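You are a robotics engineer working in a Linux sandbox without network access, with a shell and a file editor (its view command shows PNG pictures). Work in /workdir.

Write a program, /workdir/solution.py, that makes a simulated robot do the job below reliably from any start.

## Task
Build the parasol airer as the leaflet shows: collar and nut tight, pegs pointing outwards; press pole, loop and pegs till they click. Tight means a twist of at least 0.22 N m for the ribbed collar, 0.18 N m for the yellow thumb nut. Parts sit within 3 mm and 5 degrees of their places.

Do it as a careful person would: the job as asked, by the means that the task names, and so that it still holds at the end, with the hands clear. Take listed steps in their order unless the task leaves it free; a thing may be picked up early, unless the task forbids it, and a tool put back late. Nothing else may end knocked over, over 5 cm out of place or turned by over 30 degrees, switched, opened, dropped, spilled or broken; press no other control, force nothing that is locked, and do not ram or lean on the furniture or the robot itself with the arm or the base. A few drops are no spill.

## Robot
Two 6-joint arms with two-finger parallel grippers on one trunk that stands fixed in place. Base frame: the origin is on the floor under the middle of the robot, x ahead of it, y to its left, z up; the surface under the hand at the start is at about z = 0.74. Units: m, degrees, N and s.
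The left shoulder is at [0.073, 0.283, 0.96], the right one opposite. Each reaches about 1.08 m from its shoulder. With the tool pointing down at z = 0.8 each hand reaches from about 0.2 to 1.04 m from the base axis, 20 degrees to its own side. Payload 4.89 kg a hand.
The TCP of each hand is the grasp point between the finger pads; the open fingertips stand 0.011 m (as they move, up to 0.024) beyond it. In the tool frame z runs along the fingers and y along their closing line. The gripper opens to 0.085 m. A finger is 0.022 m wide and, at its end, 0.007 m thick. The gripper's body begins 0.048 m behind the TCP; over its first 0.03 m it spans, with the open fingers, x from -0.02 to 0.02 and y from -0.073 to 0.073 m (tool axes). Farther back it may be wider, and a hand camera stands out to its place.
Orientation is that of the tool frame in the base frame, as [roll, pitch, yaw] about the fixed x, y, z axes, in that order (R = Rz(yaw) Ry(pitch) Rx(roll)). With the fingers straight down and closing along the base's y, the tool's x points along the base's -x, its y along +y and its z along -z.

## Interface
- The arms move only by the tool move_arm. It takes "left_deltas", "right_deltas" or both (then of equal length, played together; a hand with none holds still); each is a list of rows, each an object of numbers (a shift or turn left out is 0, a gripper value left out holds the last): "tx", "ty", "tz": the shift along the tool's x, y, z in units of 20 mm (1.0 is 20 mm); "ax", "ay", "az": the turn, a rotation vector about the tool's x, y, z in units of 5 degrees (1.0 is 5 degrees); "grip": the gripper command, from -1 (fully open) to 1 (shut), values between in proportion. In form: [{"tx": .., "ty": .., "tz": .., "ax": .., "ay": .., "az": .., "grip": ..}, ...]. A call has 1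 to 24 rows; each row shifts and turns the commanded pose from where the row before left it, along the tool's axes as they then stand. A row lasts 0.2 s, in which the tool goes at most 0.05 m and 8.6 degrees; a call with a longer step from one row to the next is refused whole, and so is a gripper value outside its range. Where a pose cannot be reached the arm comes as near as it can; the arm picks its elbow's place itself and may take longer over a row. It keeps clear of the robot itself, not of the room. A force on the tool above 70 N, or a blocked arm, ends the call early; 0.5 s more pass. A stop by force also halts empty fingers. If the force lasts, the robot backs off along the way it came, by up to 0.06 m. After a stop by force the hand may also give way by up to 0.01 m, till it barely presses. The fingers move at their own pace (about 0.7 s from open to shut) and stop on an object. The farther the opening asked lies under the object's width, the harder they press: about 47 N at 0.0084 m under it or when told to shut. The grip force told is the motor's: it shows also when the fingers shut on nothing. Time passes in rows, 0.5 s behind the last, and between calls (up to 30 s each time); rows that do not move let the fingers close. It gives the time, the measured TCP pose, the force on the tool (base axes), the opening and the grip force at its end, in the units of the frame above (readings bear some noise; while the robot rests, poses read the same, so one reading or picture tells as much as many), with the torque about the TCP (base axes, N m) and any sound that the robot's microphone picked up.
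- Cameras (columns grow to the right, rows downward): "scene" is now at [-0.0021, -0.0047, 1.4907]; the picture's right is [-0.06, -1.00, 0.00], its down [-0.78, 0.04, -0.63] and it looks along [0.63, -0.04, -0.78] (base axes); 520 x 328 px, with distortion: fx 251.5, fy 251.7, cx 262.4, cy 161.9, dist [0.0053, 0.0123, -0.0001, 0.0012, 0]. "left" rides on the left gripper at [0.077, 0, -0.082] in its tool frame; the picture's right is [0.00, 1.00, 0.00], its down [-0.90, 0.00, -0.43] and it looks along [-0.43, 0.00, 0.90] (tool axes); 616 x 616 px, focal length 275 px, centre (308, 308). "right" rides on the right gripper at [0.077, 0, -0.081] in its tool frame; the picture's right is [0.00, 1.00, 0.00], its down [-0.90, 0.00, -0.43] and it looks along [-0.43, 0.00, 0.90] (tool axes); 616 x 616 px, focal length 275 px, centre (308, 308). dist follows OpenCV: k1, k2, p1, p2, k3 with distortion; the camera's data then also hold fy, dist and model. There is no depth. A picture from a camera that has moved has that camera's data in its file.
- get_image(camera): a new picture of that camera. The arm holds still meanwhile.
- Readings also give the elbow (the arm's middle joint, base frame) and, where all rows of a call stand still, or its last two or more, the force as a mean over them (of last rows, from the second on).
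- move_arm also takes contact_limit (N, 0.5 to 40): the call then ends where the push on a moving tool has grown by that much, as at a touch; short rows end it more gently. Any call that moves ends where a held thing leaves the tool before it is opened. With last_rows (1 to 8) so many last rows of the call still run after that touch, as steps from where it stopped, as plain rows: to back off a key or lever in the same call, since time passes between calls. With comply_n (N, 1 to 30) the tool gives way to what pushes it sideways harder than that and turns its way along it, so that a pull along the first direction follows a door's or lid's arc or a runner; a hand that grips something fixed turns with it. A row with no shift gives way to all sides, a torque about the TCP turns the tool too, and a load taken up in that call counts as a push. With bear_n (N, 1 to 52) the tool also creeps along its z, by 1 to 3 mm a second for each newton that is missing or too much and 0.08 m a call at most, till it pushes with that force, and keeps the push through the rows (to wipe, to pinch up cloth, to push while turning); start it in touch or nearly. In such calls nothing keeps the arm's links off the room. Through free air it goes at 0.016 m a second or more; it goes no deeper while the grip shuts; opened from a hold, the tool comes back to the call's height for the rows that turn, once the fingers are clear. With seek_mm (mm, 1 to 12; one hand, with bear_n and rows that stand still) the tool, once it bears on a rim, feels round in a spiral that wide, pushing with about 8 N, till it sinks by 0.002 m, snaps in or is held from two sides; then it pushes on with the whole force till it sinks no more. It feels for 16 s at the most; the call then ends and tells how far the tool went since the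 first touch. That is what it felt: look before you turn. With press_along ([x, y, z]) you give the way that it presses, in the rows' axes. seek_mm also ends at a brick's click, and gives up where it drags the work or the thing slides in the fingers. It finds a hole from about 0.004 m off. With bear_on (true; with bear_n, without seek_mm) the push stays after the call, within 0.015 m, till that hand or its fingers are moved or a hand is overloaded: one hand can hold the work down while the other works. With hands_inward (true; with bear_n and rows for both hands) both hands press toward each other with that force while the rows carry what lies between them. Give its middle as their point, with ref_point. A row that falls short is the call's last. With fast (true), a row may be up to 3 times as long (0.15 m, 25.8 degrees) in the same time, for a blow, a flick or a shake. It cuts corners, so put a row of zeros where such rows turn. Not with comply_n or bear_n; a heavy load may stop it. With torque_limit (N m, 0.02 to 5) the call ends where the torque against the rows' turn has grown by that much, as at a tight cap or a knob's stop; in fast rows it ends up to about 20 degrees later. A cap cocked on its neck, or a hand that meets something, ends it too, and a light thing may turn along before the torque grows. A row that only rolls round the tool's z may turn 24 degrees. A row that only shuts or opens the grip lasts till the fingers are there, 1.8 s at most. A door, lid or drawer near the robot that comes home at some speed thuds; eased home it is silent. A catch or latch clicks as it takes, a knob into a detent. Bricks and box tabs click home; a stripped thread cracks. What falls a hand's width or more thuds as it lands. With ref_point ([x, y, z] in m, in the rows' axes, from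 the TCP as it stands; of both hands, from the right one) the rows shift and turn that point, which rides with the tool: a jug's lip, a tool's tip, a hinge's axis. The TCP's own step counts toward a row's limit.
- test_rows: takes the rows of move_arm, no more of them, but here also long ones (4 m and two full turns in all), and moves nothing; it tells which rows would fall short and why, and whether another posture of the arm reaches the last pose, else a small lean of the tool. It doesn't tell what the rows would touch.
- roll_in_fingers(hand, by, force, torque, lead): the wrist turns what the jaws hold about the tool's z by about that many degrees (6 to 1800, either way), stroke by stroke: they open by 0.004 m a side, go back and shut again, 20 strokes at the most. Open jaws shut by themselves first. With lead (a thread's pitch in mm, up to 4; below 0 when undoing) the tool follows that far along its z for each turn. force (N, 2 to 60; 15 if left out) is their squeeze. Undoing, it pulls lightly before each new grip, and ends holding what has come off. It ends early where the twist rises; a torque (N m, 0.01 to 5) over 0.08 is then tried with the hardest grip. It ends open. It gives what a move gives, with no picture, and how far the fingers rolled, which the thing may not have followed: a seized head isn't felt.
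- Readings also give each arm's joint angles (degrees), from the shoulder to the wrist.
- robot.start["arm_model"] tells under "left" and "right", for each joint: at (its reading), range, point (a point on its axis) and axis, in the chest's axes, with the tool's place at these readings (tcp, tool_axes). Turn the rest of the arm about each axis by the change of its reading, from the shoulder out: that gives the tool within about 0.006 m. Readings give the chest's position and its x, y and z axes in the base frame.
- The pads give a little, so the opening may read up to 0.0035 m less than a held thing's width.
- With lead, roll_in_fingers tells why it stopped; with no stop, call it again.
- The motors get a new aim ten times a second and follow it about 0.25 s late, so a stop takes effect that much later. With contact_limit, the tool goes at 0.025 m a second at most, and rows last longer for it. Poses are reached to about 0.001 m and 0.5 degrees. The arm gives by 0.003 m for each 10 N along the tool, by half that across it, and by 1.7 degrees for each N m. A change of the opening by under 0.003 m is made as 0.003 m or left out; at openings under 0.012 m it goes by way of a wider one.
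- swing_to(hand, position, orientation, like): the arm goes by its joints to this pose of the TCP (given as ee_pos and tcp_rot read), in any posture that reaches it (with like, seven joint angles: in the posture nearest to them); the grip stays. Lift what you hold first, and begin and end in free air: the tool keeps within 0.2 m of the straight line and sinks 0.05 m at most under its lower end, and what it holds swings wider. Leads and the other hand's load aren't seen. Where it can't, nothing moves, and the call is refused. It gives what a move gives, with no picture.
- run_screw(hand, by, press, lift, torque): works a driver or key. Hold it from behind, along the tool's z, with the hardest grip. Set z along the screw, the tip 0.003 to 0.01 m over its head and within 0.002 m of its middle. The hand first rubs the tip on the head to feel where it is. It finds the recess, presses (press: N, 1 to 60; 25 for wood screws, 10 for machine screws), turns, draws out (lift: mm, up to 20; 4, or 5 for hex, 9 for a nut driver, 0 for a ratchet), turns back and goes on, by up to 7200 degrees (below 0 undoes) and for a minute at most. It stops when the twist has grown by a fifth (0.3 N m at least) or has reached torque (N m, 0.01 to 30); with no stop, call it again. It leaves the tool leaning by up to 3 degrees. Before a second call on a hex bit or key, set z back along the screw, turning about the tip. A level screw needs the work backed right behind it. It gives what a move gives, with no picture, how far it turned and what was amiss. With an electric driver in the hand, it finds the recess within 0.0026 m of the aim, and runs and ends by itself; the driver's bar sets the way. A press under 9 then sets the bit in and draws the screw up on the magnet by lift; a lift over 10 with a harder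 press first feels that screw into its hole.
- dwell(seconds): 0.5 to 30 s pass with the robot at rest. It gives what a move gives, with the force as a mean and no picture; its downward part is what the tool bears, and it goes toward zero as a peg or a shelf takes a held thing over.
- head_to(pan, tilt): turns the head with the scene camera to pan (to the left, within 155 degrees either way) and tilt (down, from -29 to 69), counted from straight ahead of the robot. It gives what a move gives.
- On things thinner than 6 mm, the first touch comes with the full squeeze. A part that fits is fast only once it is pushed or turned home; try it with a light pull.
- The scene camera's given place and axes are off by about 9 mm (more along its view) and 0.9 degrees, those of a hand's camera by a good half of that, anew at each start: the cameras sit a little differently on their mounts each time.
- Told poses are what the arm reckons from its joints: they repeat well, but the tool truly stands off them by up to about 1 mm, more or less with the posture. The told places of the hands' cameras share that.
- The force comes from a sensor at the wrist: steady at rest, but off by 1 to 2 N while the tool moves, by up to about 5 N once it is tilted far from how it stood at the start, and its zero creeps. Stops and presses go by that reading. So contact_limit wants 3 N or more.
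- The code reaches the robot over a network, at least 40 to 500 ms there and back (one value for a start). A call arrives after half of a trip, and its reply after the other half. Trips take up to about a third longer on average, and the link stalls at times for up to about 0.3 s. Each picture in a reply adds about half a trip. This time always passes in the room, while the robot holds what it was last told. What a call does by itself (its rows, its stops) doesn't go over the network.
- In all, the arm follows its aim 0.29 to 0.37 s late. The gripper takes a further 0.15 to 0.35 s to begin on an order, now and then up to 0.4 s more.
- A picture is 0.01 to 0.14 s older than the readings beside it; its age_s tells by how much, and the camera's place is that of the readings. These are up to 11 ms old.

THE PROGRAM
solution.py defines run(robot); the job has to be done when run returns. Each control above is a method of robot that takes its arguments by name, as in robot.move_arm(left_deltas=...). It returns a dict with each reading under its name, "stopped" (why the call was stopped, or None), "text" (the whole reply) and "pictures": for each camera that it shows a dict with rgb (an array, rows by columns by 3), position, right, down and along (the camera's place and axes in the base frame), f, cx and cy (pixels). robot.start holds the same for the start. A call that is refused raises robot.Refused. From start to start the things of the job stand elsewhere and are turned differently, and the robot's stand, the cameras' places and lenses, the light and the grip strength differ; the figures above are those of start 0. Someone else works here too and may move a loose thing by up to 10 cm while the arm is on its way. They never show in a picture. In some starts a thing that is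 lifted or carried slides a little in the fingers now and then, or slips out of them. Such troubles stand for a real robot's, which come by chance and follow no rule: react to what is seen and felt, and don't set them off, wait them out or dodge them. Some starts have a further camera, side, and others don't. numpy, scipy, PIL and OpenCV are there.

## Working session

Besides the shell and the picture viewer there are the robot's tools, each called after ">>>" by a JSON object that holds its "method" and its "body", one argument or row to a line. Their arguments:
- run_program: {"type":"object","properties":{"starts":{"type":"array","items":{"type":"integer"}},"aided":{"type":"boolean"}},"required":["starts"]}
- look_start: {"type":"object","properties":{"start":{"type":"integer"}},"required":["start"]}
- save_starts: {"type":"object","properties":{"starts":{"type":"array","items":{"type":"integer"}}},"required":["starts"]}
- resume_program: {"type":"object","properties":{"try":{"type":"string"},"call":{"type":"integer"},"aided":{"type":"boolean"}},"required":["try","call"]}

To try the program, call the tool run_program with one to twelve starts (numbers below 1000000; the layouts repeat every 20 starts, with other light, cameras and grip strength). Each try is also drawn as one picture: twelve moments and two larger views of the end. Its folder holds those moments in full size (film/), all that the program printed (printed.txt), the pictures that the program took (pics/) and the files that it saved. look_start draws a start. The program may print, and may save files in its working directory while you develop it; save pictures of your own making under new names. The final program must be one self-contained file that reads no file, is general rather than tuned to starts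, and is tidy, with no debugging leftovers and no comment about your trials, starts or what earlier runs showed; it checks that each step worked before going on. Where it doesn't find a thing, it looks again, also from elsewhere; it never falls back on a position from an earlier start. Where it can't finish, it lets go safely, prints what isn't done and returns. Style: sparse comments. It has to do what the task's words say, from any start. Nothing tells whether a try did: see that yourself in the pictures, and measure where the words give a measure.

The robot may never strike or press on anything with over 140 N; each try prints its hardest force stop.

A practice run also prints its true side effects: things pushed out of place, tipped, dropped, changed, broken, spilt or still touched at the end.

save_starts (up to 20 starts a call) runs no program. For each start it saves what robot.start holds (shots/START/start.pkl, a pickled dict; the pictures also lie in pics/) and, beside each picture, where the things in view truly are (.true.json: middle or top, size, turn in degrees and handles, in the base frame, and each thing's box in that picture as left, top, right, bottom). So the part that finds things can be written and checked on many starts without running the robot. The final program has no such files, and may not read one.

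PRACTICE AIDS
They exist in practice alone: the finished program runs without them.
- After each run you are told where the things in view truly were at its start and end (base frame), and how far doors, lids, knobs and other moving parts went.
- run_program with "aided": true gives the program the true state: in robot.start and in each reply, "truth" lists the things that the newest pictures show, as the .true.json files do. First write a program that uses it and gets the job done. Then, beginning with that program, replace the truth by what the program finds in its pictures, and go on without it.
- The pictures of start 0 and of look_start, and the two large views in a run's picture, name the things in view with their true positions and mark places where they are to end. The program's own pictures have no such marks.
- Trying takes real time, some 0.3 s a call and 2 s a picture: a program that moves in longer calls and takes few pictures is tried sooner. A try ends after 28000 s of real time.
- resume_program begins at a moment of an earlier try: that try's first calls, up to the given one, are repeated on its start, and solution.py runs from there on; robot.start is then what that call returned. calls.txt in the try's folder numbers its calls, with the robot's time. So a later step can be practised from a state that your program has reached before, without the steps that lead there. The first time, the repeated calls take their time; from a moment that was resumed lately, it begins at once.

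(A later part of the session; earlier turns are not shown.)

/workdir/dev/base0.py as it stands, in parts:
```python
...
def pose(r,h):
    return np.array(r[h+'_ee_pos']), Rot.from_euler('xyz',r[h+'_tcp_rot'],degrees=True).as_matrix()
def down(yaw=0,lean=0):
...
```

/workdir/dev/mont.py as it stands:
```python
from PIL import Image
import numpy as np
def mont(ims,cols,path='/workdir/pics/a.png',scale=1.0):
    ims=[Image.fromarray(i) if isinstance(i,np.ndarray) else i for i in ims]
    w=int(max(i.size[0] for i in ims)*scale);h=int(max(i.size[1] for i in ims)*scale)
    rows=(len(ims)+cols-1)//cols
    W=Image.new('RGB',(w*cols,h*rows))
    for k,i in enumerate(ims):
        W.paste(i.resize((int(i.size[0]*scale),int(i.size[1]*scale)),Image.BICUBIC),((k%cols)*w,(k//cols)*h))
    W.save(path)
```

View /workdir/pics/a.png

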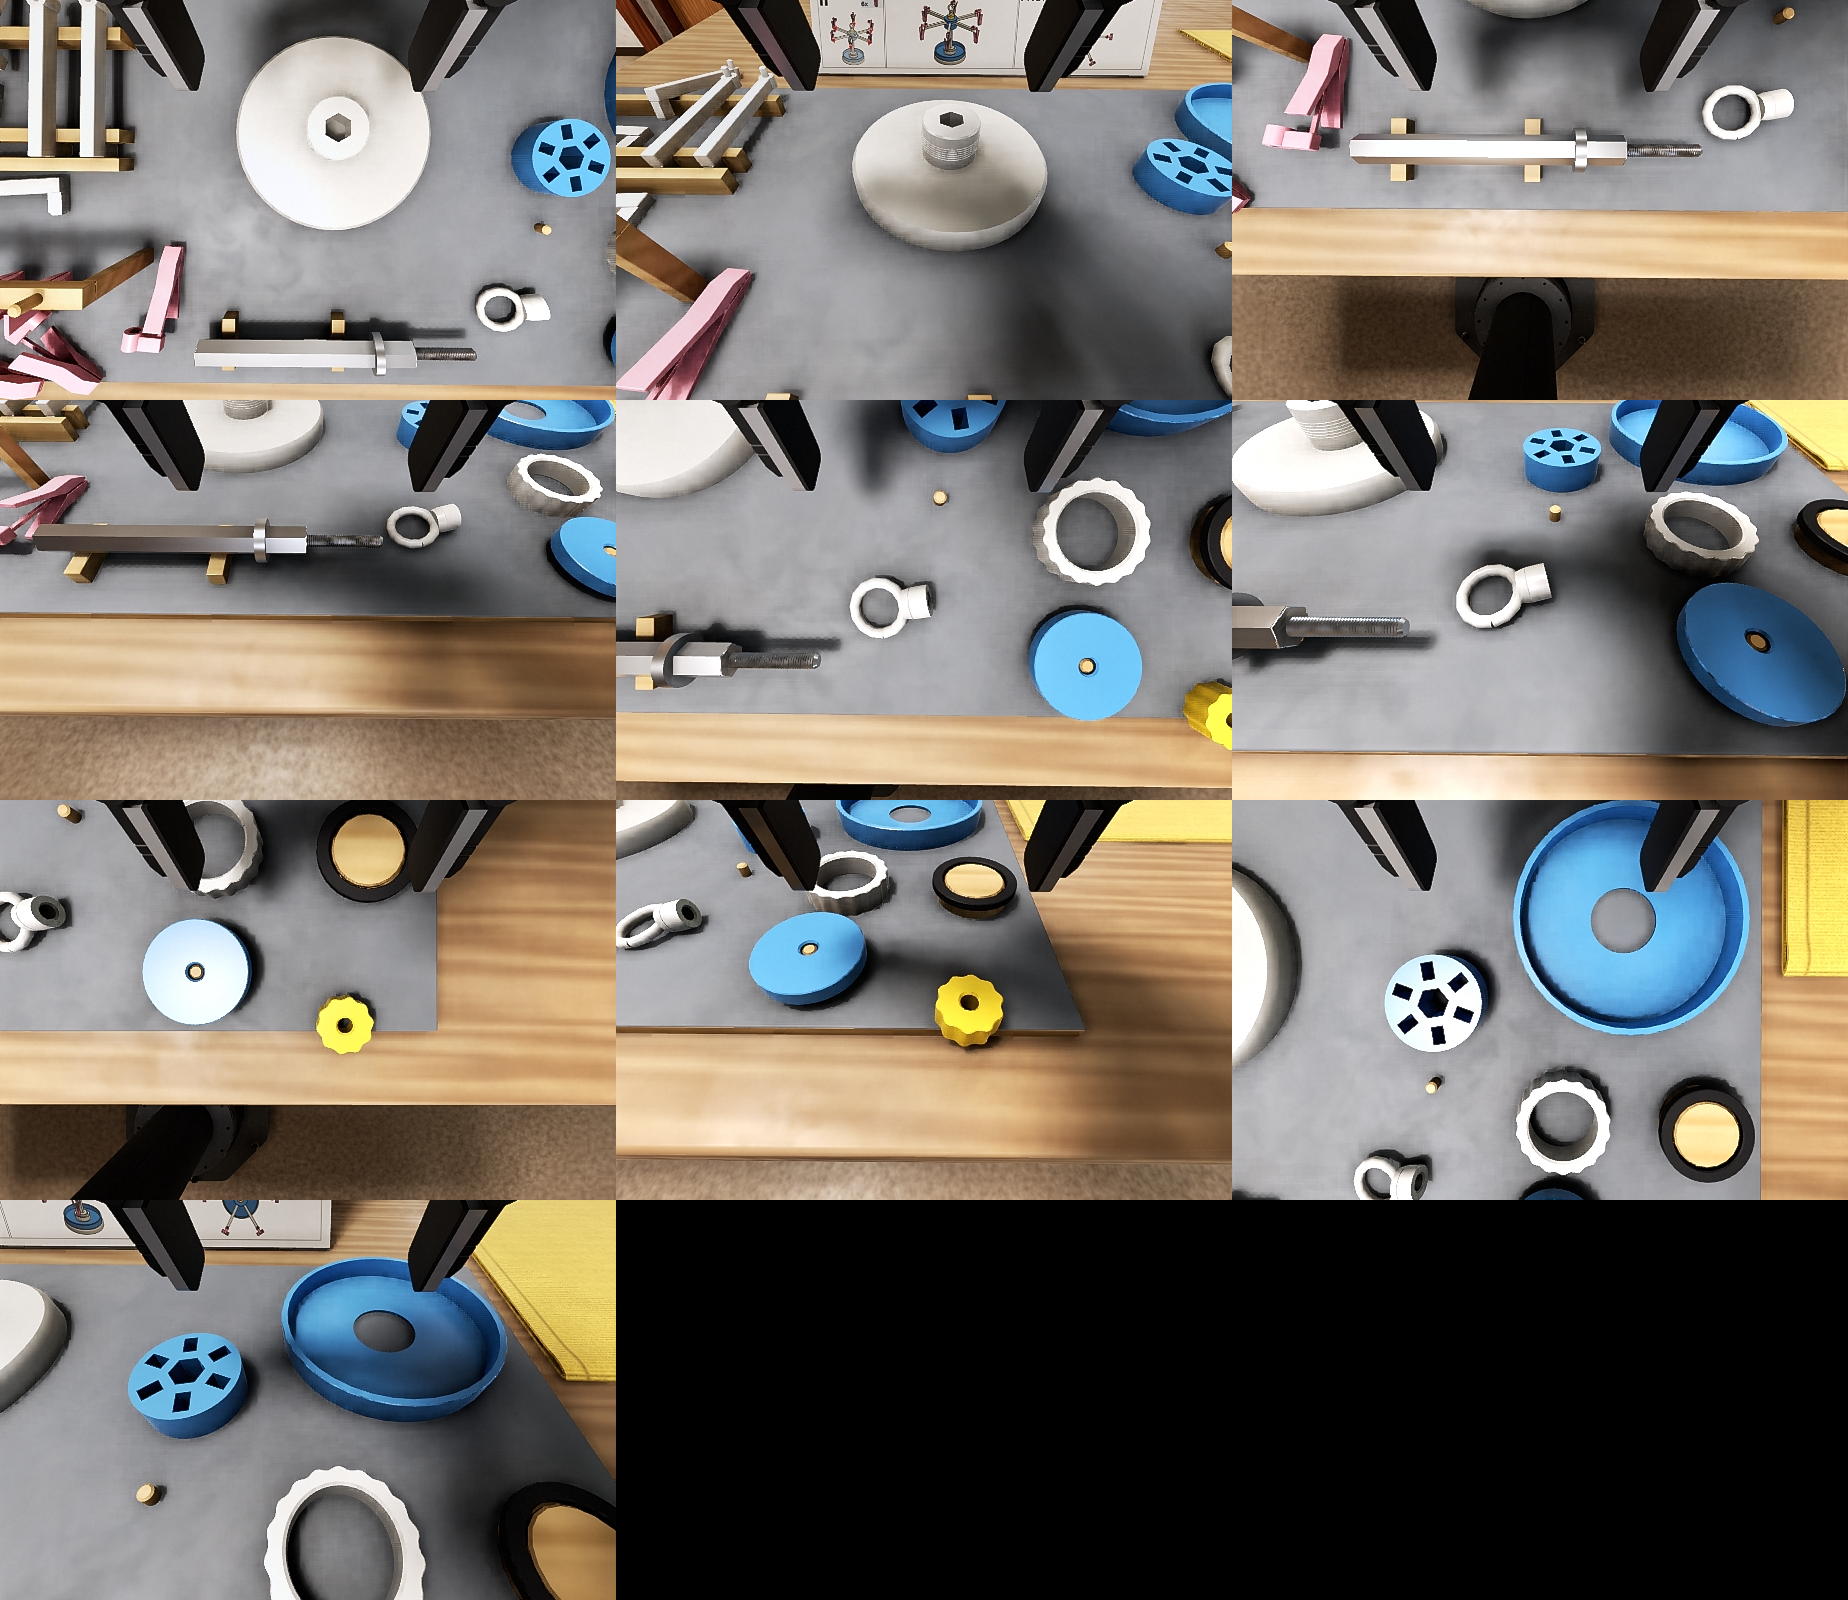

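View /workdir/pics/b.png

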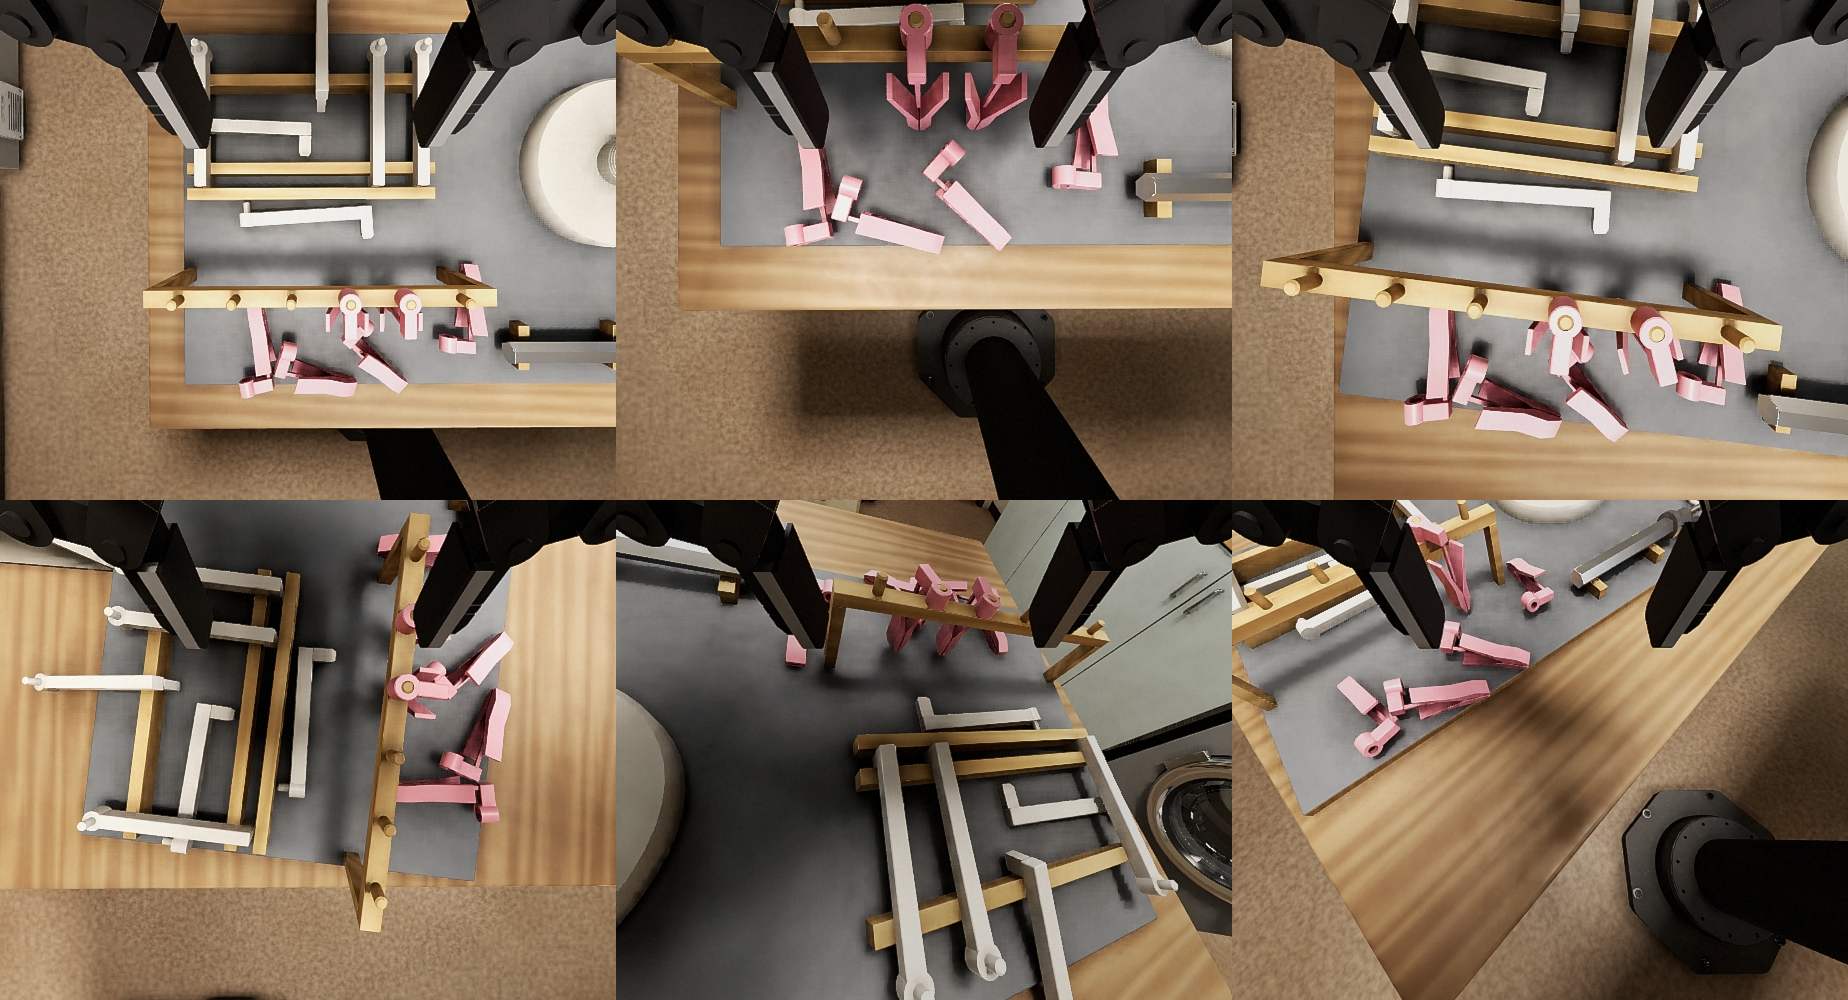

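```bash
cd /workdir; python3 -c "
import pickle,cv2,scipy,numpy as np
print(cv2.__version__,scipy.__version__,np.__version__,hasattr(cv2,'SIFT_create'))
for s in range(20):
    p=pickle.load(open(f'shots/{s}/start.pkl','rb'))
    print(s,[(k,v['f'],v['cx'],v['cy'],v['rgb'].shape[:2],v.get('dist')) for k,v in p['pictures'].items() if k!='scene'],p['pictures']['scene']['f'],p['chest position'],p['arm_model']['left']['point'][0])
"; which gcc g++ cc
```

```text
4.12.0 1.16.1 2.3.5 True
0 [('right', 274.8, 308.0, 308.0, (616, 616), None), ('left', 274.8, 308.0, 308.0, (616, 616), None)] 251.5 [-0.0, -0.0, 0.96] [0.06, 0.42, 0.0]
1 [('right', 274.8, 308.0, 308.0, (616, 616), None), ('left', 274.8, 308.0, 308.0, (616, 616), None)] 196.4 [0.0002, -0.0001, 0.9599] [0.06, 0.42, 0.0]
2 [('right', 274.8, 308.0, 308.0, (616, 616), None), ('left', 274.8, 308.0, 308.0, (616, 616), None)] 218.4 [0.0, 0.0, 0.9599] [0.06, 0.42, 0.0]
3 [('right', 274.8, 308.0, 308.0, (616, 616), None), ('left', 274.8, 308.0, 308.0, (616, 616), None)] 240.5 [-0.0001, -0.0001, 0.96] [0.06, 0.42, 0.0]
4 [('right', 274.8, 308.0, 308.0, (616, 616), None), ('left', 274.8, 308.0, 308.0, (616, 616), None)] 220.8 [0.0001, 0.0, 0.9601] [0.06, 0.42, 0.0]
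5 [('right', 274.8, 308.0, 308.0, (616, 616), None), ('left', 274.8, 308.0, 308.0, (616, 616), None)] 209.4 [-0.0002, 0.0001, 0.96] [0.06, 0.42, 0.0]
6 [('right', 274.8, 308.0, 308.0, (616, 616), None), ('left', 274.8, 308.0, 308.0, (616, 616), None)] 268.3 [-0.0, -0.0001, 0.96] [0.06, 0.42, 0.0]
7 [('right', 274.8, 308.0, 308.0, (616, 616), None), ('left', 274.8, 308.0, 308.0, (616, 616), None)] 246.9 [-0.0001, 0.0001, 0.9602] [0.06, 0.42, 0.0]
8 [('right', 274.8, 308.0, 308.0, (616, 616), None), ('left', 274.8, 308.0, 308.0, (616, 616), None)] 272.0 [0.0003, -0.0001, 0.96] [0.06, 0.42, 0.0]
9 [('right', 274.8, 308.0, 308.0, (616, 616), None), ('left', 274.8, 308.0, 308.0, (616, 616), None)] 235.2 [0.0, -0.0001, 0.96] [0.06, 0.42, 0.0]
10 [('right', 274.8, 308.0, 308.0, (616, 616), None), ('left', 274.8, 308.0, 308.0, (616, 616), None)] 258.3 [0.0001, -0.0001, 0.9603] [0.06, 0.42, 0.0]
11 [('right', 274.8, 308.0, 308.0, (616, 616), None), ('left', 274.8, 308.0, 308.0, (616, 616), None)] 275.7 [0.0001, 0.0, 0.96] [0.06, 0.42, 0.0]
12 [('right', 274.8, 308.0, 308.0, (616, 616), None), ('left', 274.8, 308.0, 308.0, (616, 616), None)] 223.9 [0.0001, -0.0001, 0.96] [0.06, 0.42, 0.0]
13 [('right', 274.8, 308.0, 308.0, (616, 616), None), ('left', 274.8, 308.0, 308.0, (616, 616), None)] 200.3 [0.0001, 0.0001, 0.9599] [0.06, 0.42, 0.0]
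14 [('right', 274.8, 308.0, 308.0, (616, 616), None), ('left', 274.8, 308.0, 308.0, (616, 616), None)] 219.7 [-0.0, -0.0, 0.96] [0.06, 0.42, 0.0]
15 [('right', 274.8, 308.0, 308.0, (616, 616), None), ('left', 274.8, 308.0, 308.0, (616, 616), None)] 212.1 [0.0, 0.0, 0.96] [0.06, 0.42, 0.0]
16 [('right', 274.8, 308.0, 308.0, (616, 616), None), ('left', 274.8, 308.0, 308.0, (616, 616), None)] 261.1 [-0.0001, 0.0, 0.9599] [0.06, 0.42, 0.0]
17 [('right', 274.8, 308.0, 308.0, (616, 616), None), ('left', 274.8, 308.0, 308.0, (616, 616), None)] 271.8 [-0.0001, 0.0002, 0.96] [0.06, 0.42, 0.0]
18 [('right', 274.8, 308.0, 308.0, (616, 616), None), ('left', 274.8, 308.0, 308.0, (616, 616), None)] 202.8 [-0.0001, 0.0001, 0.9601] [0.06, 0.42, 0.0]
19 [('right', 274.8, 308.0, 308.0, (616, 616), None), ('left', 274.8, 308.0, 308.0, (616, 616), None)] 241.2 [0.0002, -0.0, 0.96] [0.06, 0.42, 0.0]which: no gcc in (/usr/local/sbin:/usr/local/bin:/usr/sbin:/usr/bin:/sbin:/bin)
which: no g++ in (/usr/local/sbin:/usr/local/bin:/usr/sbin:/usr/bin:/sbin:/bin)
which: no cc in (/usr/local/sbin:/usr/local/bin:/usr/sbin:/usr/bin:/sbin:/bin)
```

```bash
cd /workdir; cat > dev/m1_geom.py <<'EOF'
"""Builds the parasol airer: finds each part with the hand cameras, regrips it if need be, fits it and checks it."""
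import itertools

import cv2
import numpy as np
from scipy import ndimage
from scipy.spatial import ConvexHull, cKDTree
from scipy.spatial.transform import Rotation

MM = 0.001
X, Y, Z = np.eye(3)


# ---------------------------------------------------------------- poses (4 x 4 matrices)

def unit(v):
    v = np.asarray(v, float)
    return v / np.maximum(np.linalg.norm(v, axis=-1, keepdims=True), 1e-12)


def norm(v):
    return np.linalg.norm(v, axis=-1)


def frame(R=None, p=(0, 0, 0)):
    T = np.eye(4)
    if R is not None:
        T[:3, :3] = R
    T[:3, 3] = p
    return T


def shift(*p):
    return frame(None, np.ravel(p))


def rotvec(v):
    return cv2.Rodrigues(np.asarray(v, float))[0]


def turn(axis, degrees):
    return frame(rotvec(unit(axis) * np.radians(degrees)))


def inv(T):
    return frame(T[:3, :3].T, -T[:3, :3].T @ T[:3, 3])


def apply(T, P):
    return np.asarray(P) @ T[:3, :3].T + T[:3, 3]


def log_rot(R):
    return Rotation.from_matrix(R[:3, :3]).as_rotvec()


def angle(a, b):
    return np.degrees(np.arccos(np.clip(np.sum(unit(a) * unit(b), -1), -1, 1)))


def apart(A, B):
    return norm(A[:3, 3] - B[:3, 3]), np.degrees(norm(log_rot(A[:3, :3].T @ B[:3, :3])))


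def wrap(degrees, period=360):
    return (degrees + period / 2) % period - period / 2


def heading(v):
    return np.degrees(np.arctan2(v[1], v[0]))


def swing(a, b):
    """The shortest rotation that takes direction a to direction b."""
    axis = np.cross(unit(a), unit(b))
    return rotvec(unit(axis) * np.arctan2(norm(axis), unit(a) @ unit(b)))


def axes(z, y, p=(0, 0, 0)):
    z = unit(z)
    x = unit(np.cross(y, z))
    return frame(np.column_stack([x, np.cross(z, x), z]), p)


def pointing_down(p, yaw=0.0, lean=0.0):
    return shift(p) @ turn(Z, yaw) @ turn(Y, 180 - lean)


def about(T, point):
    return shift(point) @ T @ shift(-np.asarray(point))


# ---------------------------------------------------------------- the arms

class Kinematics:
    """Closed-form posture of one arm, elbow up, from the lengths in the robot's arm model."""

    def __init__(self, model, chest):
        P = np.array(model['point'])
        across = np.array(model['axis'][1])
        flat = P - np.outer(P @ across, across)
        self.shoulder = P[0] + chest
        self.offset = (P[5] - P[0]) @ across
        self.upper, self.fore = norm(flat[3] - flat[1]), norm(flat[4] - flat[3])
        self.wrist = abs((P[6] - P[5]) @ np.array(model['axis'][5]))
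        self.hand = abs((np.array(model['tcp']) - P[5]) @ np.array(model['axis'][6]))

    def solve(self, T):
        """Link points, wrist roll, wrist bend and wrist pitch at tool pose T; None if out of reach."""
        z = T[:3, 2]
        w = T[:3, 3] - self.hand * z
        d = w - self.shoulder
        r = np.hypot(d[0], d[1])
        if r < abs(self.offset) + 0.05:
            return None
        h = np.arctan2(d[1], d[0]) - np.arcsin(self.offset / r)
        ahead, across = np.array([np.cos(h), np.sin(h), 0]), np.array([-np.sin(h), np.cos(h), 0])
        u = unit(np.cross(z, across))
        p5 = w - self.wrist * u
        a, b = (p5 - self.shoulder) @ ahead, p5[2] - self.shoulder[2]
        reach = np.hypot(a, b)
        if not 0.17 < reach < self.upper + self.fore - 0.012:
            return None
        rise = np.arctan2(b, a) + np.arccos((self.upper ** 2 + reach ** 2 - self.fore ** 2) / (2 * self.upper * reach))
        elbow = self.shoulder + self.upper * (np.cos(rise) * ahead + np.sin(rise) * Z)
        roll = np.degrees(np.arctan2(T[:3, 1] @ -u, T[:3, 1] @ np.cross(u, z)))
        return dict(elbow=elbow, p4=p5 - self.offset * across, p5=p5, w=w, roll=roll, bend=angle(z, across),
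                    pitch=np.degrees(np.arctan2(u[2], u @ ahead)))

    def reaches(self, T, roll_limit=168):
        q = self.solve(T)
        return q is not None and abs(q['roll']) < roll_limit and 20 < q['bend'] < 160 and abs(q['pitch']) < 115

    def path(self, A, B, step=0.04, degrees=7.5):
        """Poses along the straight line from A to B; the wrist rolls the way that its range allows."""
        tip = log_rot(swing(A[:3, 2], B[:3, 2]))
        rest = (rotvec(tip) @ A[:3, :3]).T @ B[:3, :3]
        spin = heading(rest[:, 0])
        qa, qb = self.solve(A), self.solve(B)
        if qa and qb:
            spin += 360 * np.round((qa['roll'] - qb['roll'] - spin) / 360)
        n = int(max(1, np.ceil(norm(B[:3, 3] - A[:3, 3]) / step), np.ceil(np.hypot(np.degrees(norm(tip)), spin) / degrees)))
        return [frame(rotvec(tip * s) @ A[:3, :3] @ rotvec(Z * np.radians(spin * s)), A[:3, 3] + s * (B[:3, 3] - A[:3, 3]))
                for s in np.arange(1, n + 1) / n]


def rows_along(T, poses):
    rows = []
    for P in poses:
        D = inv(T) @ P
        rows.append(dict(zip(('tx', 'ty', 'tz', 'ax', 'ay', 'az'),
                             map(float, [*D[:3, 3] / 0.02, *np.degrees(log_rot(D)) / 5]))))
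        T = P
    return rows
EOF
cat > dev/x_simple.py <<'EOF'
import pickle
MOUNT = frame(np.array([[0,-0.9023,-0.4311],[1,0,0],[0,-0.4311,0.9023]]), (0.077,0,-0.0815))
class Bot:
    def __init__(s,robot):
        s.robot=robot; s.r=robot.start; s.P=[]
        s.kin={h:Kinematics(MODEL[h],np.array([0,0,0.96])) for h in ('left','right')}
    def T(s,h):
        return frame(Rotation.from_euler('xyz',s.r[h+'_tcp_rot'],degrees=True).as_matrix(),s.r[h+'_ee_pos'])
    def rows(s,h,rows,**kw):
        for i in range(0,len(rows),24):
            s.r=s.robot.move_arm(**{h+'_deltas':rows[i:i+24]},**kw)
            if s.r['stopped']: break
        return s.r
    def go(s,h,T,gap=None,step=0.04,quiet=False,**kw):
        A=s.T(h); rows=rows_along(A,s.kin[h].path(A,T,step))
        if gap is not None: rows[0]['grip']=float(np.clip(1-2*gap/0.085,-1,1))
        s.rows(h,rows,**kw)
        B=s.T(h)
        if not quiet: print('go',h,np.round(T[:3,3],4),'err',np.round((B-T)[:3,3]*1000,1),np.round(np.degrees(log_rot(B@inv(T))),2),s.r['stopped'],s.r['t'],'F',s.r[h+'_ft_force'],'gap',s.r[h+'_finger_gap'],s.extra())
        return s.r
    def extra(s):
        return {k:v for k,v in s.r.items() if not k.startswith(('left','right','chest','head')) and k not in('text','t','stopped','pictures','truth')}
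    def grip(s,h,gap):
        s.rows(h,[dict(grip=float(np.clip(1-2*gap/0.085,-1,1)))])
        print('grip',h,gap,s.r[h+'_finger_gap'],s.r[h+'_grip_force'],s.r[h+'_ft_force'],s.r['t'],s.extra())
    def view(s,target,dist,yaw=0,lean=0):
        T=pointing_down((0,0,0),yaw,lean); C=T@MOUNT
        return shift(np.array(target)-dist*C[:3,2]-C[:3,3])@T
    def look(s,h,target,dist,yaw=0,lean=0,gap=None,tag=''):
        s.go(h,s.view(target,dist,yaw,lean),gap,quiet=True)
        return s.snap(h,tag)
    def snap(s,h,tag=''):
        r=s.robot.get_image(camera=h)
        s.P.append(dict(cam=h,tag=tag,pic=r['pictures'][h],left=s.T('left'),right=s.T('right'),gaps={k:s.r[k+'_finger_gap'] for k in ('left','right')},truth=r.get('truth')))
        return s.P[-1]
    def save(s,name='shots.pkl'):
        pickle.dump(s.P,open(name,'wb'))
EOF
python3 - <<'EOF'
import pickle,sys
sys.path.insert(0,'/workdir/dev')
from m1_geom import *
m=pickle.load(open('/workdir/shots/0/start.pkl','rb'))['arm_model']
open('/workdir/dev/x_simple.py','a').write('MODEL='+repr(m)+'\n')
np.set_printoptions(precision=4,suppress=True)
for s in (0,1,2):
  p=pickle.load(open(f'/workdir/shots/{s}/start.pkl','rb'))
  for h in ('left','right'):
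    k=Kinematics(p['arm_model'][h],np.array(p['chest position']))
    T=frame(Rotation.from_euler('xyz',p[h+'_tcp_rot'],degrees=True).as_matrix(),p[h+'_ee_pos'])
    q=k.solve(T)
    print(k.offset.round(4),k.upper.round(4),k.fore.round(4),k.wrist.round(4),k.hand.round(4),q['elbow'],p[h+'_elbow'],q['roll'].round(1),q['bend'].round(1),p[h+'_joint angles'][-2:], k.solve(T@turn(Z,10))['roll'].round(1))
    c=p['pictures'][h]; C=frame(np.array([c['right'],c['down'],c['along']]).T,c['position'])
    print((inv(T)@C)[:3].ravel())
EOF
```

```text
-0.134 0.425 0.392 0.1 0.2421 [0.066  0.4205 1.385 ] [0.0669, 0.4141, 1.3849] -5.2 90.0 [90.0, -5.2] -15.2
[ 0.     -0.9023 -0.4311  0.0759  1.     -0.0006  0.001  -0.001  -0.0011
 -0.4311  0.9023 -0.0817]
0.134 0.425 0.392 0.1 0.242 [ 0.2201 -0.3952  1.353 ] [0.2192, -0.388, 1.3531] -8.8 90.0 [90.0, 8.8] -18.8
[-0.0003 -0.9022 -0.4313  0.0772  1.     -0.0005  0.0002  0.0002 -0.0004
 -0.4313  0.9022 -0.0814]
-0.134 0.425 0.3921 0.1 0.242 [0.0872 0.4264 1.384 ] [0.0889, 0.4201, 1.3841] -13.6 90.0 [89.9, -13.6] -23.6
[-0.0007 -0.9024 -0.4308  0.0759  1.     -0.     -0.0017  0.0004  0.0016
 -0.4308  0.9024 -0.0817]
0.134 0.425 0.3919 0.1 0.242 [ 0.134  -0.3952  1.3777] [0.1321, -0.388, 1.3779] -18.8 89.9 [89.9, 18.7] -28.8
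[-0.0002 -0.9029 -0.43    0.074   1.      0.0004 -0.0012 -0.0002  0.0012
 -0.43    0.9029 -0.0748]
-0.134 0.425 0.392 0.1 0.2421 [0.0443 0.4089 1.3845] [0.0478, 0.403, 1.3851] -35.4 90.0 [90.0, -35.4] -45.4
[ 0.0015 -0.9022 -0.4314  0.0773  1.      0.0011  0.0014  0.0014 -0.0007
 -0.4314  0.9022 -0.0819]
0.1339 0.425 0.392 0.1 0.242 [ 0.1868 -0.3603  1.3611] [0.184, -0.354, 1.3609] -25.2 89.9 [89.9, 25.2] -35.2
[ 0.0015 -0.902  -0.4317  0.0766  1.      0.0009  0.0016 -0.0003 -0.001
 -0.4317  0.902  -0.0813]
```

```bash
cd /workdir; cat > dev/mk.sh <<'EOF'
#!/bin/bash
# usage: mk.sh file1 file2 ...  -> solution.py (drops "from m.. import" lines)
cd /workdir/dev
for f in "$@"; do grep -v -E '^from (m[0-9]|x_)[a-z_0-9]* import' $f; done > ../solution.py
python3 -m py_compile ../solution.py
EOF
chmod +x dev/mk.sh
cat > dev/e1.py <<'EOF'
def run(robot):
    b=Bot(robot)
    c={'right':np.array([0.60,-0.22,0.75]),'left':np.array([0.60,0.2,0.75])}
    b.go('left',pointing_down((0.55,0.5,1.1)))
    for h in ('right','left'):
        for yaw,lean,d in ((0,-25,0.34),(0,10,0.34),(60,0,0.32),(130,0,0.32),(130,-25,0.28),(-60,0,0.32),(-130,0,0.32),(-130,-25,0.28),(0,-45,0.34)):
            b.look(h,c[h],d,yaw,lean,tag='cal')
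        b.go(h,pointing_down((0.55,-0.45 if h=='right' else 0.45,1.05)))
    T=b.T('right')
    for k in range(3):
        b.rows('right',[dict(tx=0)]); print('zero',b.r['right_ee_pos'],b.r['right_tcp_rot'])
    for k in range(5):
        b.rows('right',[dict(ty=0.01)]); print('0.2mm',b.r['right_ee_pos'],b.r['right_tcp_rot'])
    for k in range(5):
        b.rows('right',[dict(ty=-0.01)]); print('-0.2mm',b.r['right_ee_pos'],b.r['right_tcp_rot'])
    for k in range(4):
        b.rows('right',[dict(ax=0.04)]); print('0.2deg',b.r['right_ee_pos'],b.r['right_tcp_rot'])
    for k in range(4):
        b.go('right',pointing_down((0.56,-0.43,1.04)))
    b.go('left',pointing_down((0.60,0.08,1.0),0))
    for gap in (0.085,0.06,0.03,0.012,0.0):
        b.grip('left',gap)
        if gap in (0.085,0.03,0.0):
            b.go('left',pointing_down((0.60,0.05,1.0),90),quiet=True)
            b.look('right',(0.60,0.05,1.03),0.24,90,50,tag='gripface')
    for yaw in (0,-90):
        b.go('left',pointing_down((0.60,0.05,1.0),yaw),quiet=True)
        b.look('right',(0.60,0.05,1.03),0.24,90,50,tag='gripside')
    b.save()
EOF
dev/mk.sh m1_geom.py x_simple.py e1.py
```

```text
(no output)
```

>>> {"method": "run_program", "body": {
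  "starts": [0],
  "aided": true
}}

```text
start 0: the program ran to its end; ended at 124 s after 83 calls; force stops 0; side effects: none; picture: runs/005_start0/film.png
truly, at the start (base frame, m): drip dish middle [0.67, -0.335, 0.758], turned -90.0 degrees; dish gasket middle [0.535, -0.385, 0.761], turned -90.0 degrees; slotted hub middle [0.617, -0.216, 0.76], turned 10.0 degrees; airer arm middle [0.675, 0.322, 0.77], turned 0.0 degrees; airer arm middle [0.666, 0.29, 0.755], turned 88.0 degrees; airer arm middle [0.585, 0.235, 0.755], turned 93.0 degrees; airer arm middle [0.744, 0.22, 0.76], turned -1.0 degrees; airer arm middle [0.675, 0.174, 0.77], turned 0.0 degrees; airer arm middle [0.675, 0.137, 0.77], turned 0.0 degrees; clamp disc middle [0.467, -0.29, 0.761], turned -90.0 degrees; ribbed collar middle [0.54, -0.295, 0.757], turned -90.0 degrees; six-sided pole middle [0.47, -0.043, 0.769], turned 98.0 degrees; clip-on peg middle [0.465, 0.168, 0.756], turned 138.0 degrees; clip-on peg middle [0.472, 0.284, 0.756], turned -77.0 degrees; clip-on peg middle [0.453, 0.224, 0.756], turned 163.0 degrees; clip-on peg middle [0.527, 0.21, 0.795], turned -180.0 degrees
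truly, at the end (base frame, m): drip dish middle [0.67, -0.335, 0.758], turned -90.0 degrees; dish gasket middle [0.535, -0.385, 0.761], turned -90.0 degrees; slotted hub middle [0.617, -0.216, 0.76], turned 10.0 degrees; airer arm middle [0.675, 0.322, 0.77], turned 0.0 degrees; airer arm middle [0.666, 0.29, 0.755], turned 88.0 degrees; airer arm middle [0.585, 0.235, 0.755], turned 93.0 degrees; airer arm middle [0.744, 0.22, 0.76], turned -1.0 degrees; airer arm middle [0.675, 0.174, 0.77], turned 0.0 degrees; airer arm middle [0.675, 0.137, 0.77], turned 0.0 degrees; clamp disc middle [0.467, -0.29, 0.761], turned -90.0 degrees; ribbed collar middle [0.54, -0.295, 0.757], turned -90.0 degrees; six-sided pole middle [0.47, -0.043, 0.769], turned 98.0 degrees; clip-on peg middle [0.465, 0.168, 0.756], turned 138.0 degrees; clip-on peg middle [0.472, 0.284, 0.756], turned -77.0 degrees; clip-on peg middle [0.453, 0.224, 0.756], turned 163.0 degrees; clip-on peg middle [0.527, 0.21, 0.795], turned -180.0 degrees
go left [0.55 0.5  1.1 ] err [ 0.1  0.3 -0.1] [-0.1  0.  -0. ] None 1.8 F [-0.1, 0.2, -0.3] gap 0.0851 {}
go right [ 0.55 -0.45  1.05] err [-0.5 -0.1 -0.1] [ 0.4 -0.  -0.1] None 34.8 F [0.0, 0.8, -0.1] gap 0.0851 {}
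go left [0.55 0.45 1.05] err [0.3 0.2 0.6] [-0.1 -0.   0.2] None 68.5 F [-0.3, 0.2, 0.0] gap 0.0851 {}
zero [0.5497, -0.4503, 1.0497] [179.7, -0.1, 179.9]
zero [0.5497, -0.4503, 1.0497] [179.7, -0.1, 179.9]
zero [0.5497, -0.4503, 1.0497] [179.7, -0.1, 179.9]
0.2mm [0.5497, -0.4503, 1.0497] [179.7, -0.1, 179.9]
0.2mm [0.5497, -0.4503, 1.0498] [179.7, -0.1, 179.9]
0.2mm [0.5497, -0.4503, 1.0497] [179.7, -0.1, 179.9]
0.2mm [0.5501, -0.4495, 1.0501] [179.7, -0.1, 179.9]
0.2mm [0.5501, -0.4495, 1.0501] [179.7, -0.1, 179.9]
-0.2mm [0.5501, -0.4496, 1.0501] [179.7, -0.1, 179.9]
-0.2mm [0.5501, -0.4495, 1.0501] [179.7, -0.1, 179.9]
-0.2mm [0.5498, -0.45, 1.0501] [179.7, -0.1, 179.9]
-0.2mm [0.5498, -0.45, 1.0501] [179.7, -0.1, 179.9]
-0.2mm [0.5498, -0.45, 1.0501] [179.7, -0.1, 179.9]
0.2deg [0.5498, -0.45, 1.0501] [179.7, -0.1, 179.9]
0.2deg [0.5498, -0.45, 1.0501] [-179.8, -0.1, 179.9]
0.2deg [0.5499, -0.4499, 1.0501] [-179.8, -0.1, 179.9]
0.2deg [0.5498, -0.4499, 1.0502] [-179.3, -0.1, 179.9]
go right [ 0.56 -0.43  1.04] err [ 0.  -0.2 -0.3] [ 0.   0.2 -0.1] None 88.6 F [-0.1, 0.1, -0.2] gap 0.0851 {}
go right [ 0.56 -0.43  1.04] err [-0.1 -0.4 -0.3] [ 0.1  0.2 -0.1] None 89.7 F [-0.3, -0.3, 0.0] gap 0.0851 {}
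go right [ 0.56 -0.43  1.04] err [ 0.  -0.3  0.7] [ 0.1 -0.3 -0.1] None 90.8 F [-0.1, 0.1, -0.4] gap 0.0851 {}
go right [ 0.56 -0.43  1.04] err [ 0.1  0.7 -0.2] [ 0.1 -0.3  0.4] None 91.9 F [0.2, 0.4, -0.1] gap 0.0851 {}
go left [0.6  0.08 1.  ] err [-1.7 -0.5  0.3] [ 0.1 -0.2 -0.3] None 94.8 F [-0.7, 1.1, 0.2] gap 0.0851 {}
grip left 0.085 0.0851 0.2 [-0.6, 0.9, -0.1] 95.9 {}
grip left 0.06 0.0605 0.1 [0.4, 0.6, 0.0] 104.9 {}
grip left 0.03 0.0304 0.1 [0.3, 0.6, -0.1] 106.5 {}
grip left 0.012 0.0123 0.0 [0.0, 0.3, 0.1] 110.4 {}
grip left 0.0 0.0 33.8 [0.3, 0.1, 0.1] 111.9 {}
```

```bash
cd /workdir
python3 -c "
import pickle,sys
sys.path.insert(0,'dev')
from mont import *
P=pickle.load(open('runs/005_start0/shots.pkl','rb'))
mont([p['pic']['rgb'][::-1,::-1][130:480,140:490].copy() for p in P if p['tag'].startswith('grip')],3,scale=1.7)
"
```

```text
(no output)
```

View /workdir/pics/a.png

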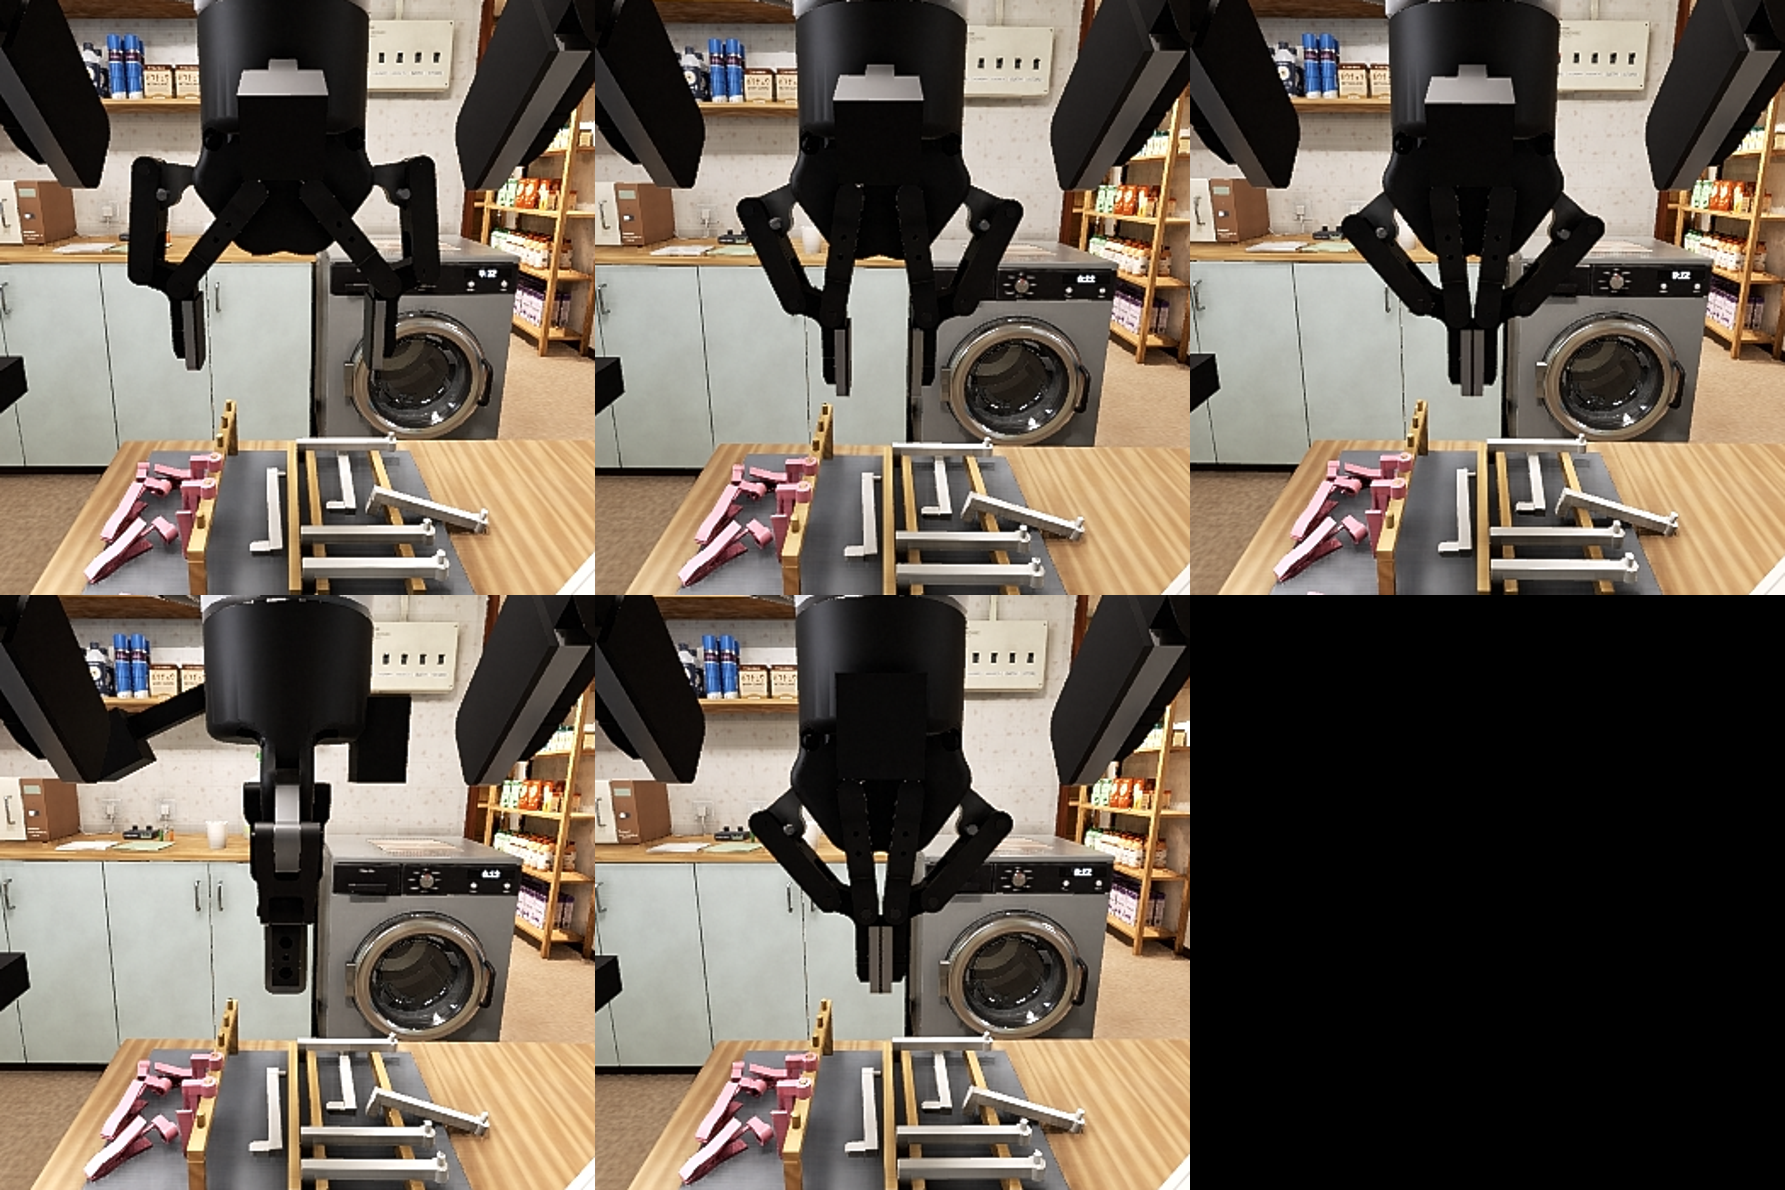

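```bash
cd /workdir
cat > dev/t_cal.py <<'EOF'
import pickle,sys,time
from m1_geom import *
from scipy.optimize import least_squares
np.set_printoptions(precision=3,suppress=True,linewidth=150)
def camT(c): 
    R=np.array([c['right'],c['down'],c['along']]).T
    u,s,vt=np.linalg.svd(R)
    return frame(u@vt,c['position'])
def matches(pics):
    sift=cv2.SIFT_create(3000,contrastThreshold=0.02)
    F=[]
    for c in pics:
        g=cv2.cvtColor(c['rgb'],cv2.COLOR_RGB2GRAY)
        k,d=sift.detectAndCompute(g,None)
        uv=np.array([q.pt for q in k])
        F.append((uv,d))
    M=[]
    for i,j in itertools.combinations(range(len(pics)),2):
        m=cv2.BFMatcher().knnMatch(F[i][1],F[j][1],k=2)
        m=[a for a,b in m if a.distance<0.75*b.distance]
        M.append((i,j,F[i][0][[a.queryIdx for a in m]],F[j][0][[a.trainIdx for a in m]]))
    return M
def resid(x,Cs,M,f0=274.8,off=0.0):
    D=frame(rotvec(x[:3]),x[3:6]); f=f0*(1+x[6])
    out=[];pts=[]
    for i,j,a,b in M:
        A,B=Cs[i]@D,Cs[j]@D
        ra=unit(np.c_[(a+off-308)/f,np.ones(len(a))])@A[:3,:3].T
        rb=unit(np.c_[(b+off-308)/f,np.ones(len(b))])@B[:3,:3].T
        t=B[:3,3]-A[:3,3]
        e=(np.cross(ra,rb)@t)/np.sqrt(norm(np.cross(ra,t))**2+norm(np.cross(rb,t))**2)
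        out.append(e*f)
        c=np.sum(ra*rb,1); s=(ra@t-c*(rb@t))/np.maximum(1-c*c,1e-9)
        pts.append(A[:3,3]+ra*s[:,None])
    return np.concatenate(out),np.concatenate(pts)
if __name__=='__main__':
  P=pickle.load(open(sys.argv[1],'rb'))
  for h in ('right','left'):
    Q=[p for p in P if p['tag']=='cal' and p['cam']==h]
    pics=[p['pic'] for p in Q]; Cs=[camT(c) for c in pics]
    t=time.time();M=matches(pics);print('match',time.time()-t,[len(m[2]) for m in M])
    print('mount',np.array([(inv(p[h])@C)[:3,3]*1000 for p,C in zip(Q,Cs)]).mean(0),np.array([(inv(p[h])@C)[:3,3]*1000 for p,C in zip(Q,Cs)]).std(0))
    for usef in (0,1):
      x=np.zeros(7)
      for thr in (15,4,1.5,1.2):
        r,pts=resid(x,Cs,M); ok=(abs(r)<thr)&(pts[:,2]<1.05)&(pts[:,2]>-0.1)&np.concatenate([norm(m[2]-m[3])>5 for m in M])
        s=least_squares(lambda x:np.r_[resid(x,Cs,M,off=0.25)[0][ok],x[6]*(0 if usef else 1e5)],x,loss='soft_l1',f_scale=thr/3,x_scale=0.01);x=s.x
      print(h,'rot',np.degrees(x[:3]),'t',x[3:6]*1000,'f',x[6]*100,'n',ok.sum(),'rms',np.sqrt(np.mean(s.fun**2)), 'z',np.median(pts[ok&(abs(pts[:,2]-.745)<.02),2]))
EOF
cd dev; python3 t_cal.py ../runs/005_start0/shots.pkl
```

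```text
match 0.9347968101501465 [64, 100, 91, 165, 119, 111, 158, 146, 102, 68, 65, 70, 67, 61, 60, 107, 91, 71, 59, 86, 85, 149, 84, 142, 148, 120, 96, 129, 225, 88, 92, 96, 72, 177, 123, 109]
mount [ 77.002   0.066 -81.231] [0.232 0.337 0.241]
right rot [ 0.042  0.107 -0.312] t [-1.273 -4.348  6.219] f -3.881748126442101e-07 n 1579 rms 0.3024401654058838 z 0.7549333497225774
right rot [ 0.044  0.107 -0.315] t [-1.27  -4.337  6.258] f -0.028050388236317062 n 1580 rms 0.30358548213732206 z 0.7549702369009604
match 1.3453898429870605 [89, 134, 93, 274, 103, 149, 427, 303, 79, 40, 80, 51, 45, 89, 43, 91, 108, 81, 52, 113, 80, 105, 44, 71, 104, 112, 102, 100, 355, 122, 154, 107, 83, 125, 144, 228]
mount [ 76.85   -0.09  -81.757] [0.88  0.823 0.418]
left rot [ 0.395 -0.017  0.283] t [ 2.286 -1.412  3.378] f 9.124662691782864e-07 n 2383 rms 0.27079662709795305 z 0.7567553408168708
left rot [ 0.395 -0.018  0.284] t [ 2.291 -1.413  3.377] f 0.043630387645123725 n 2385 rms 0.2694423945853076 z 0.7567796849501749
```

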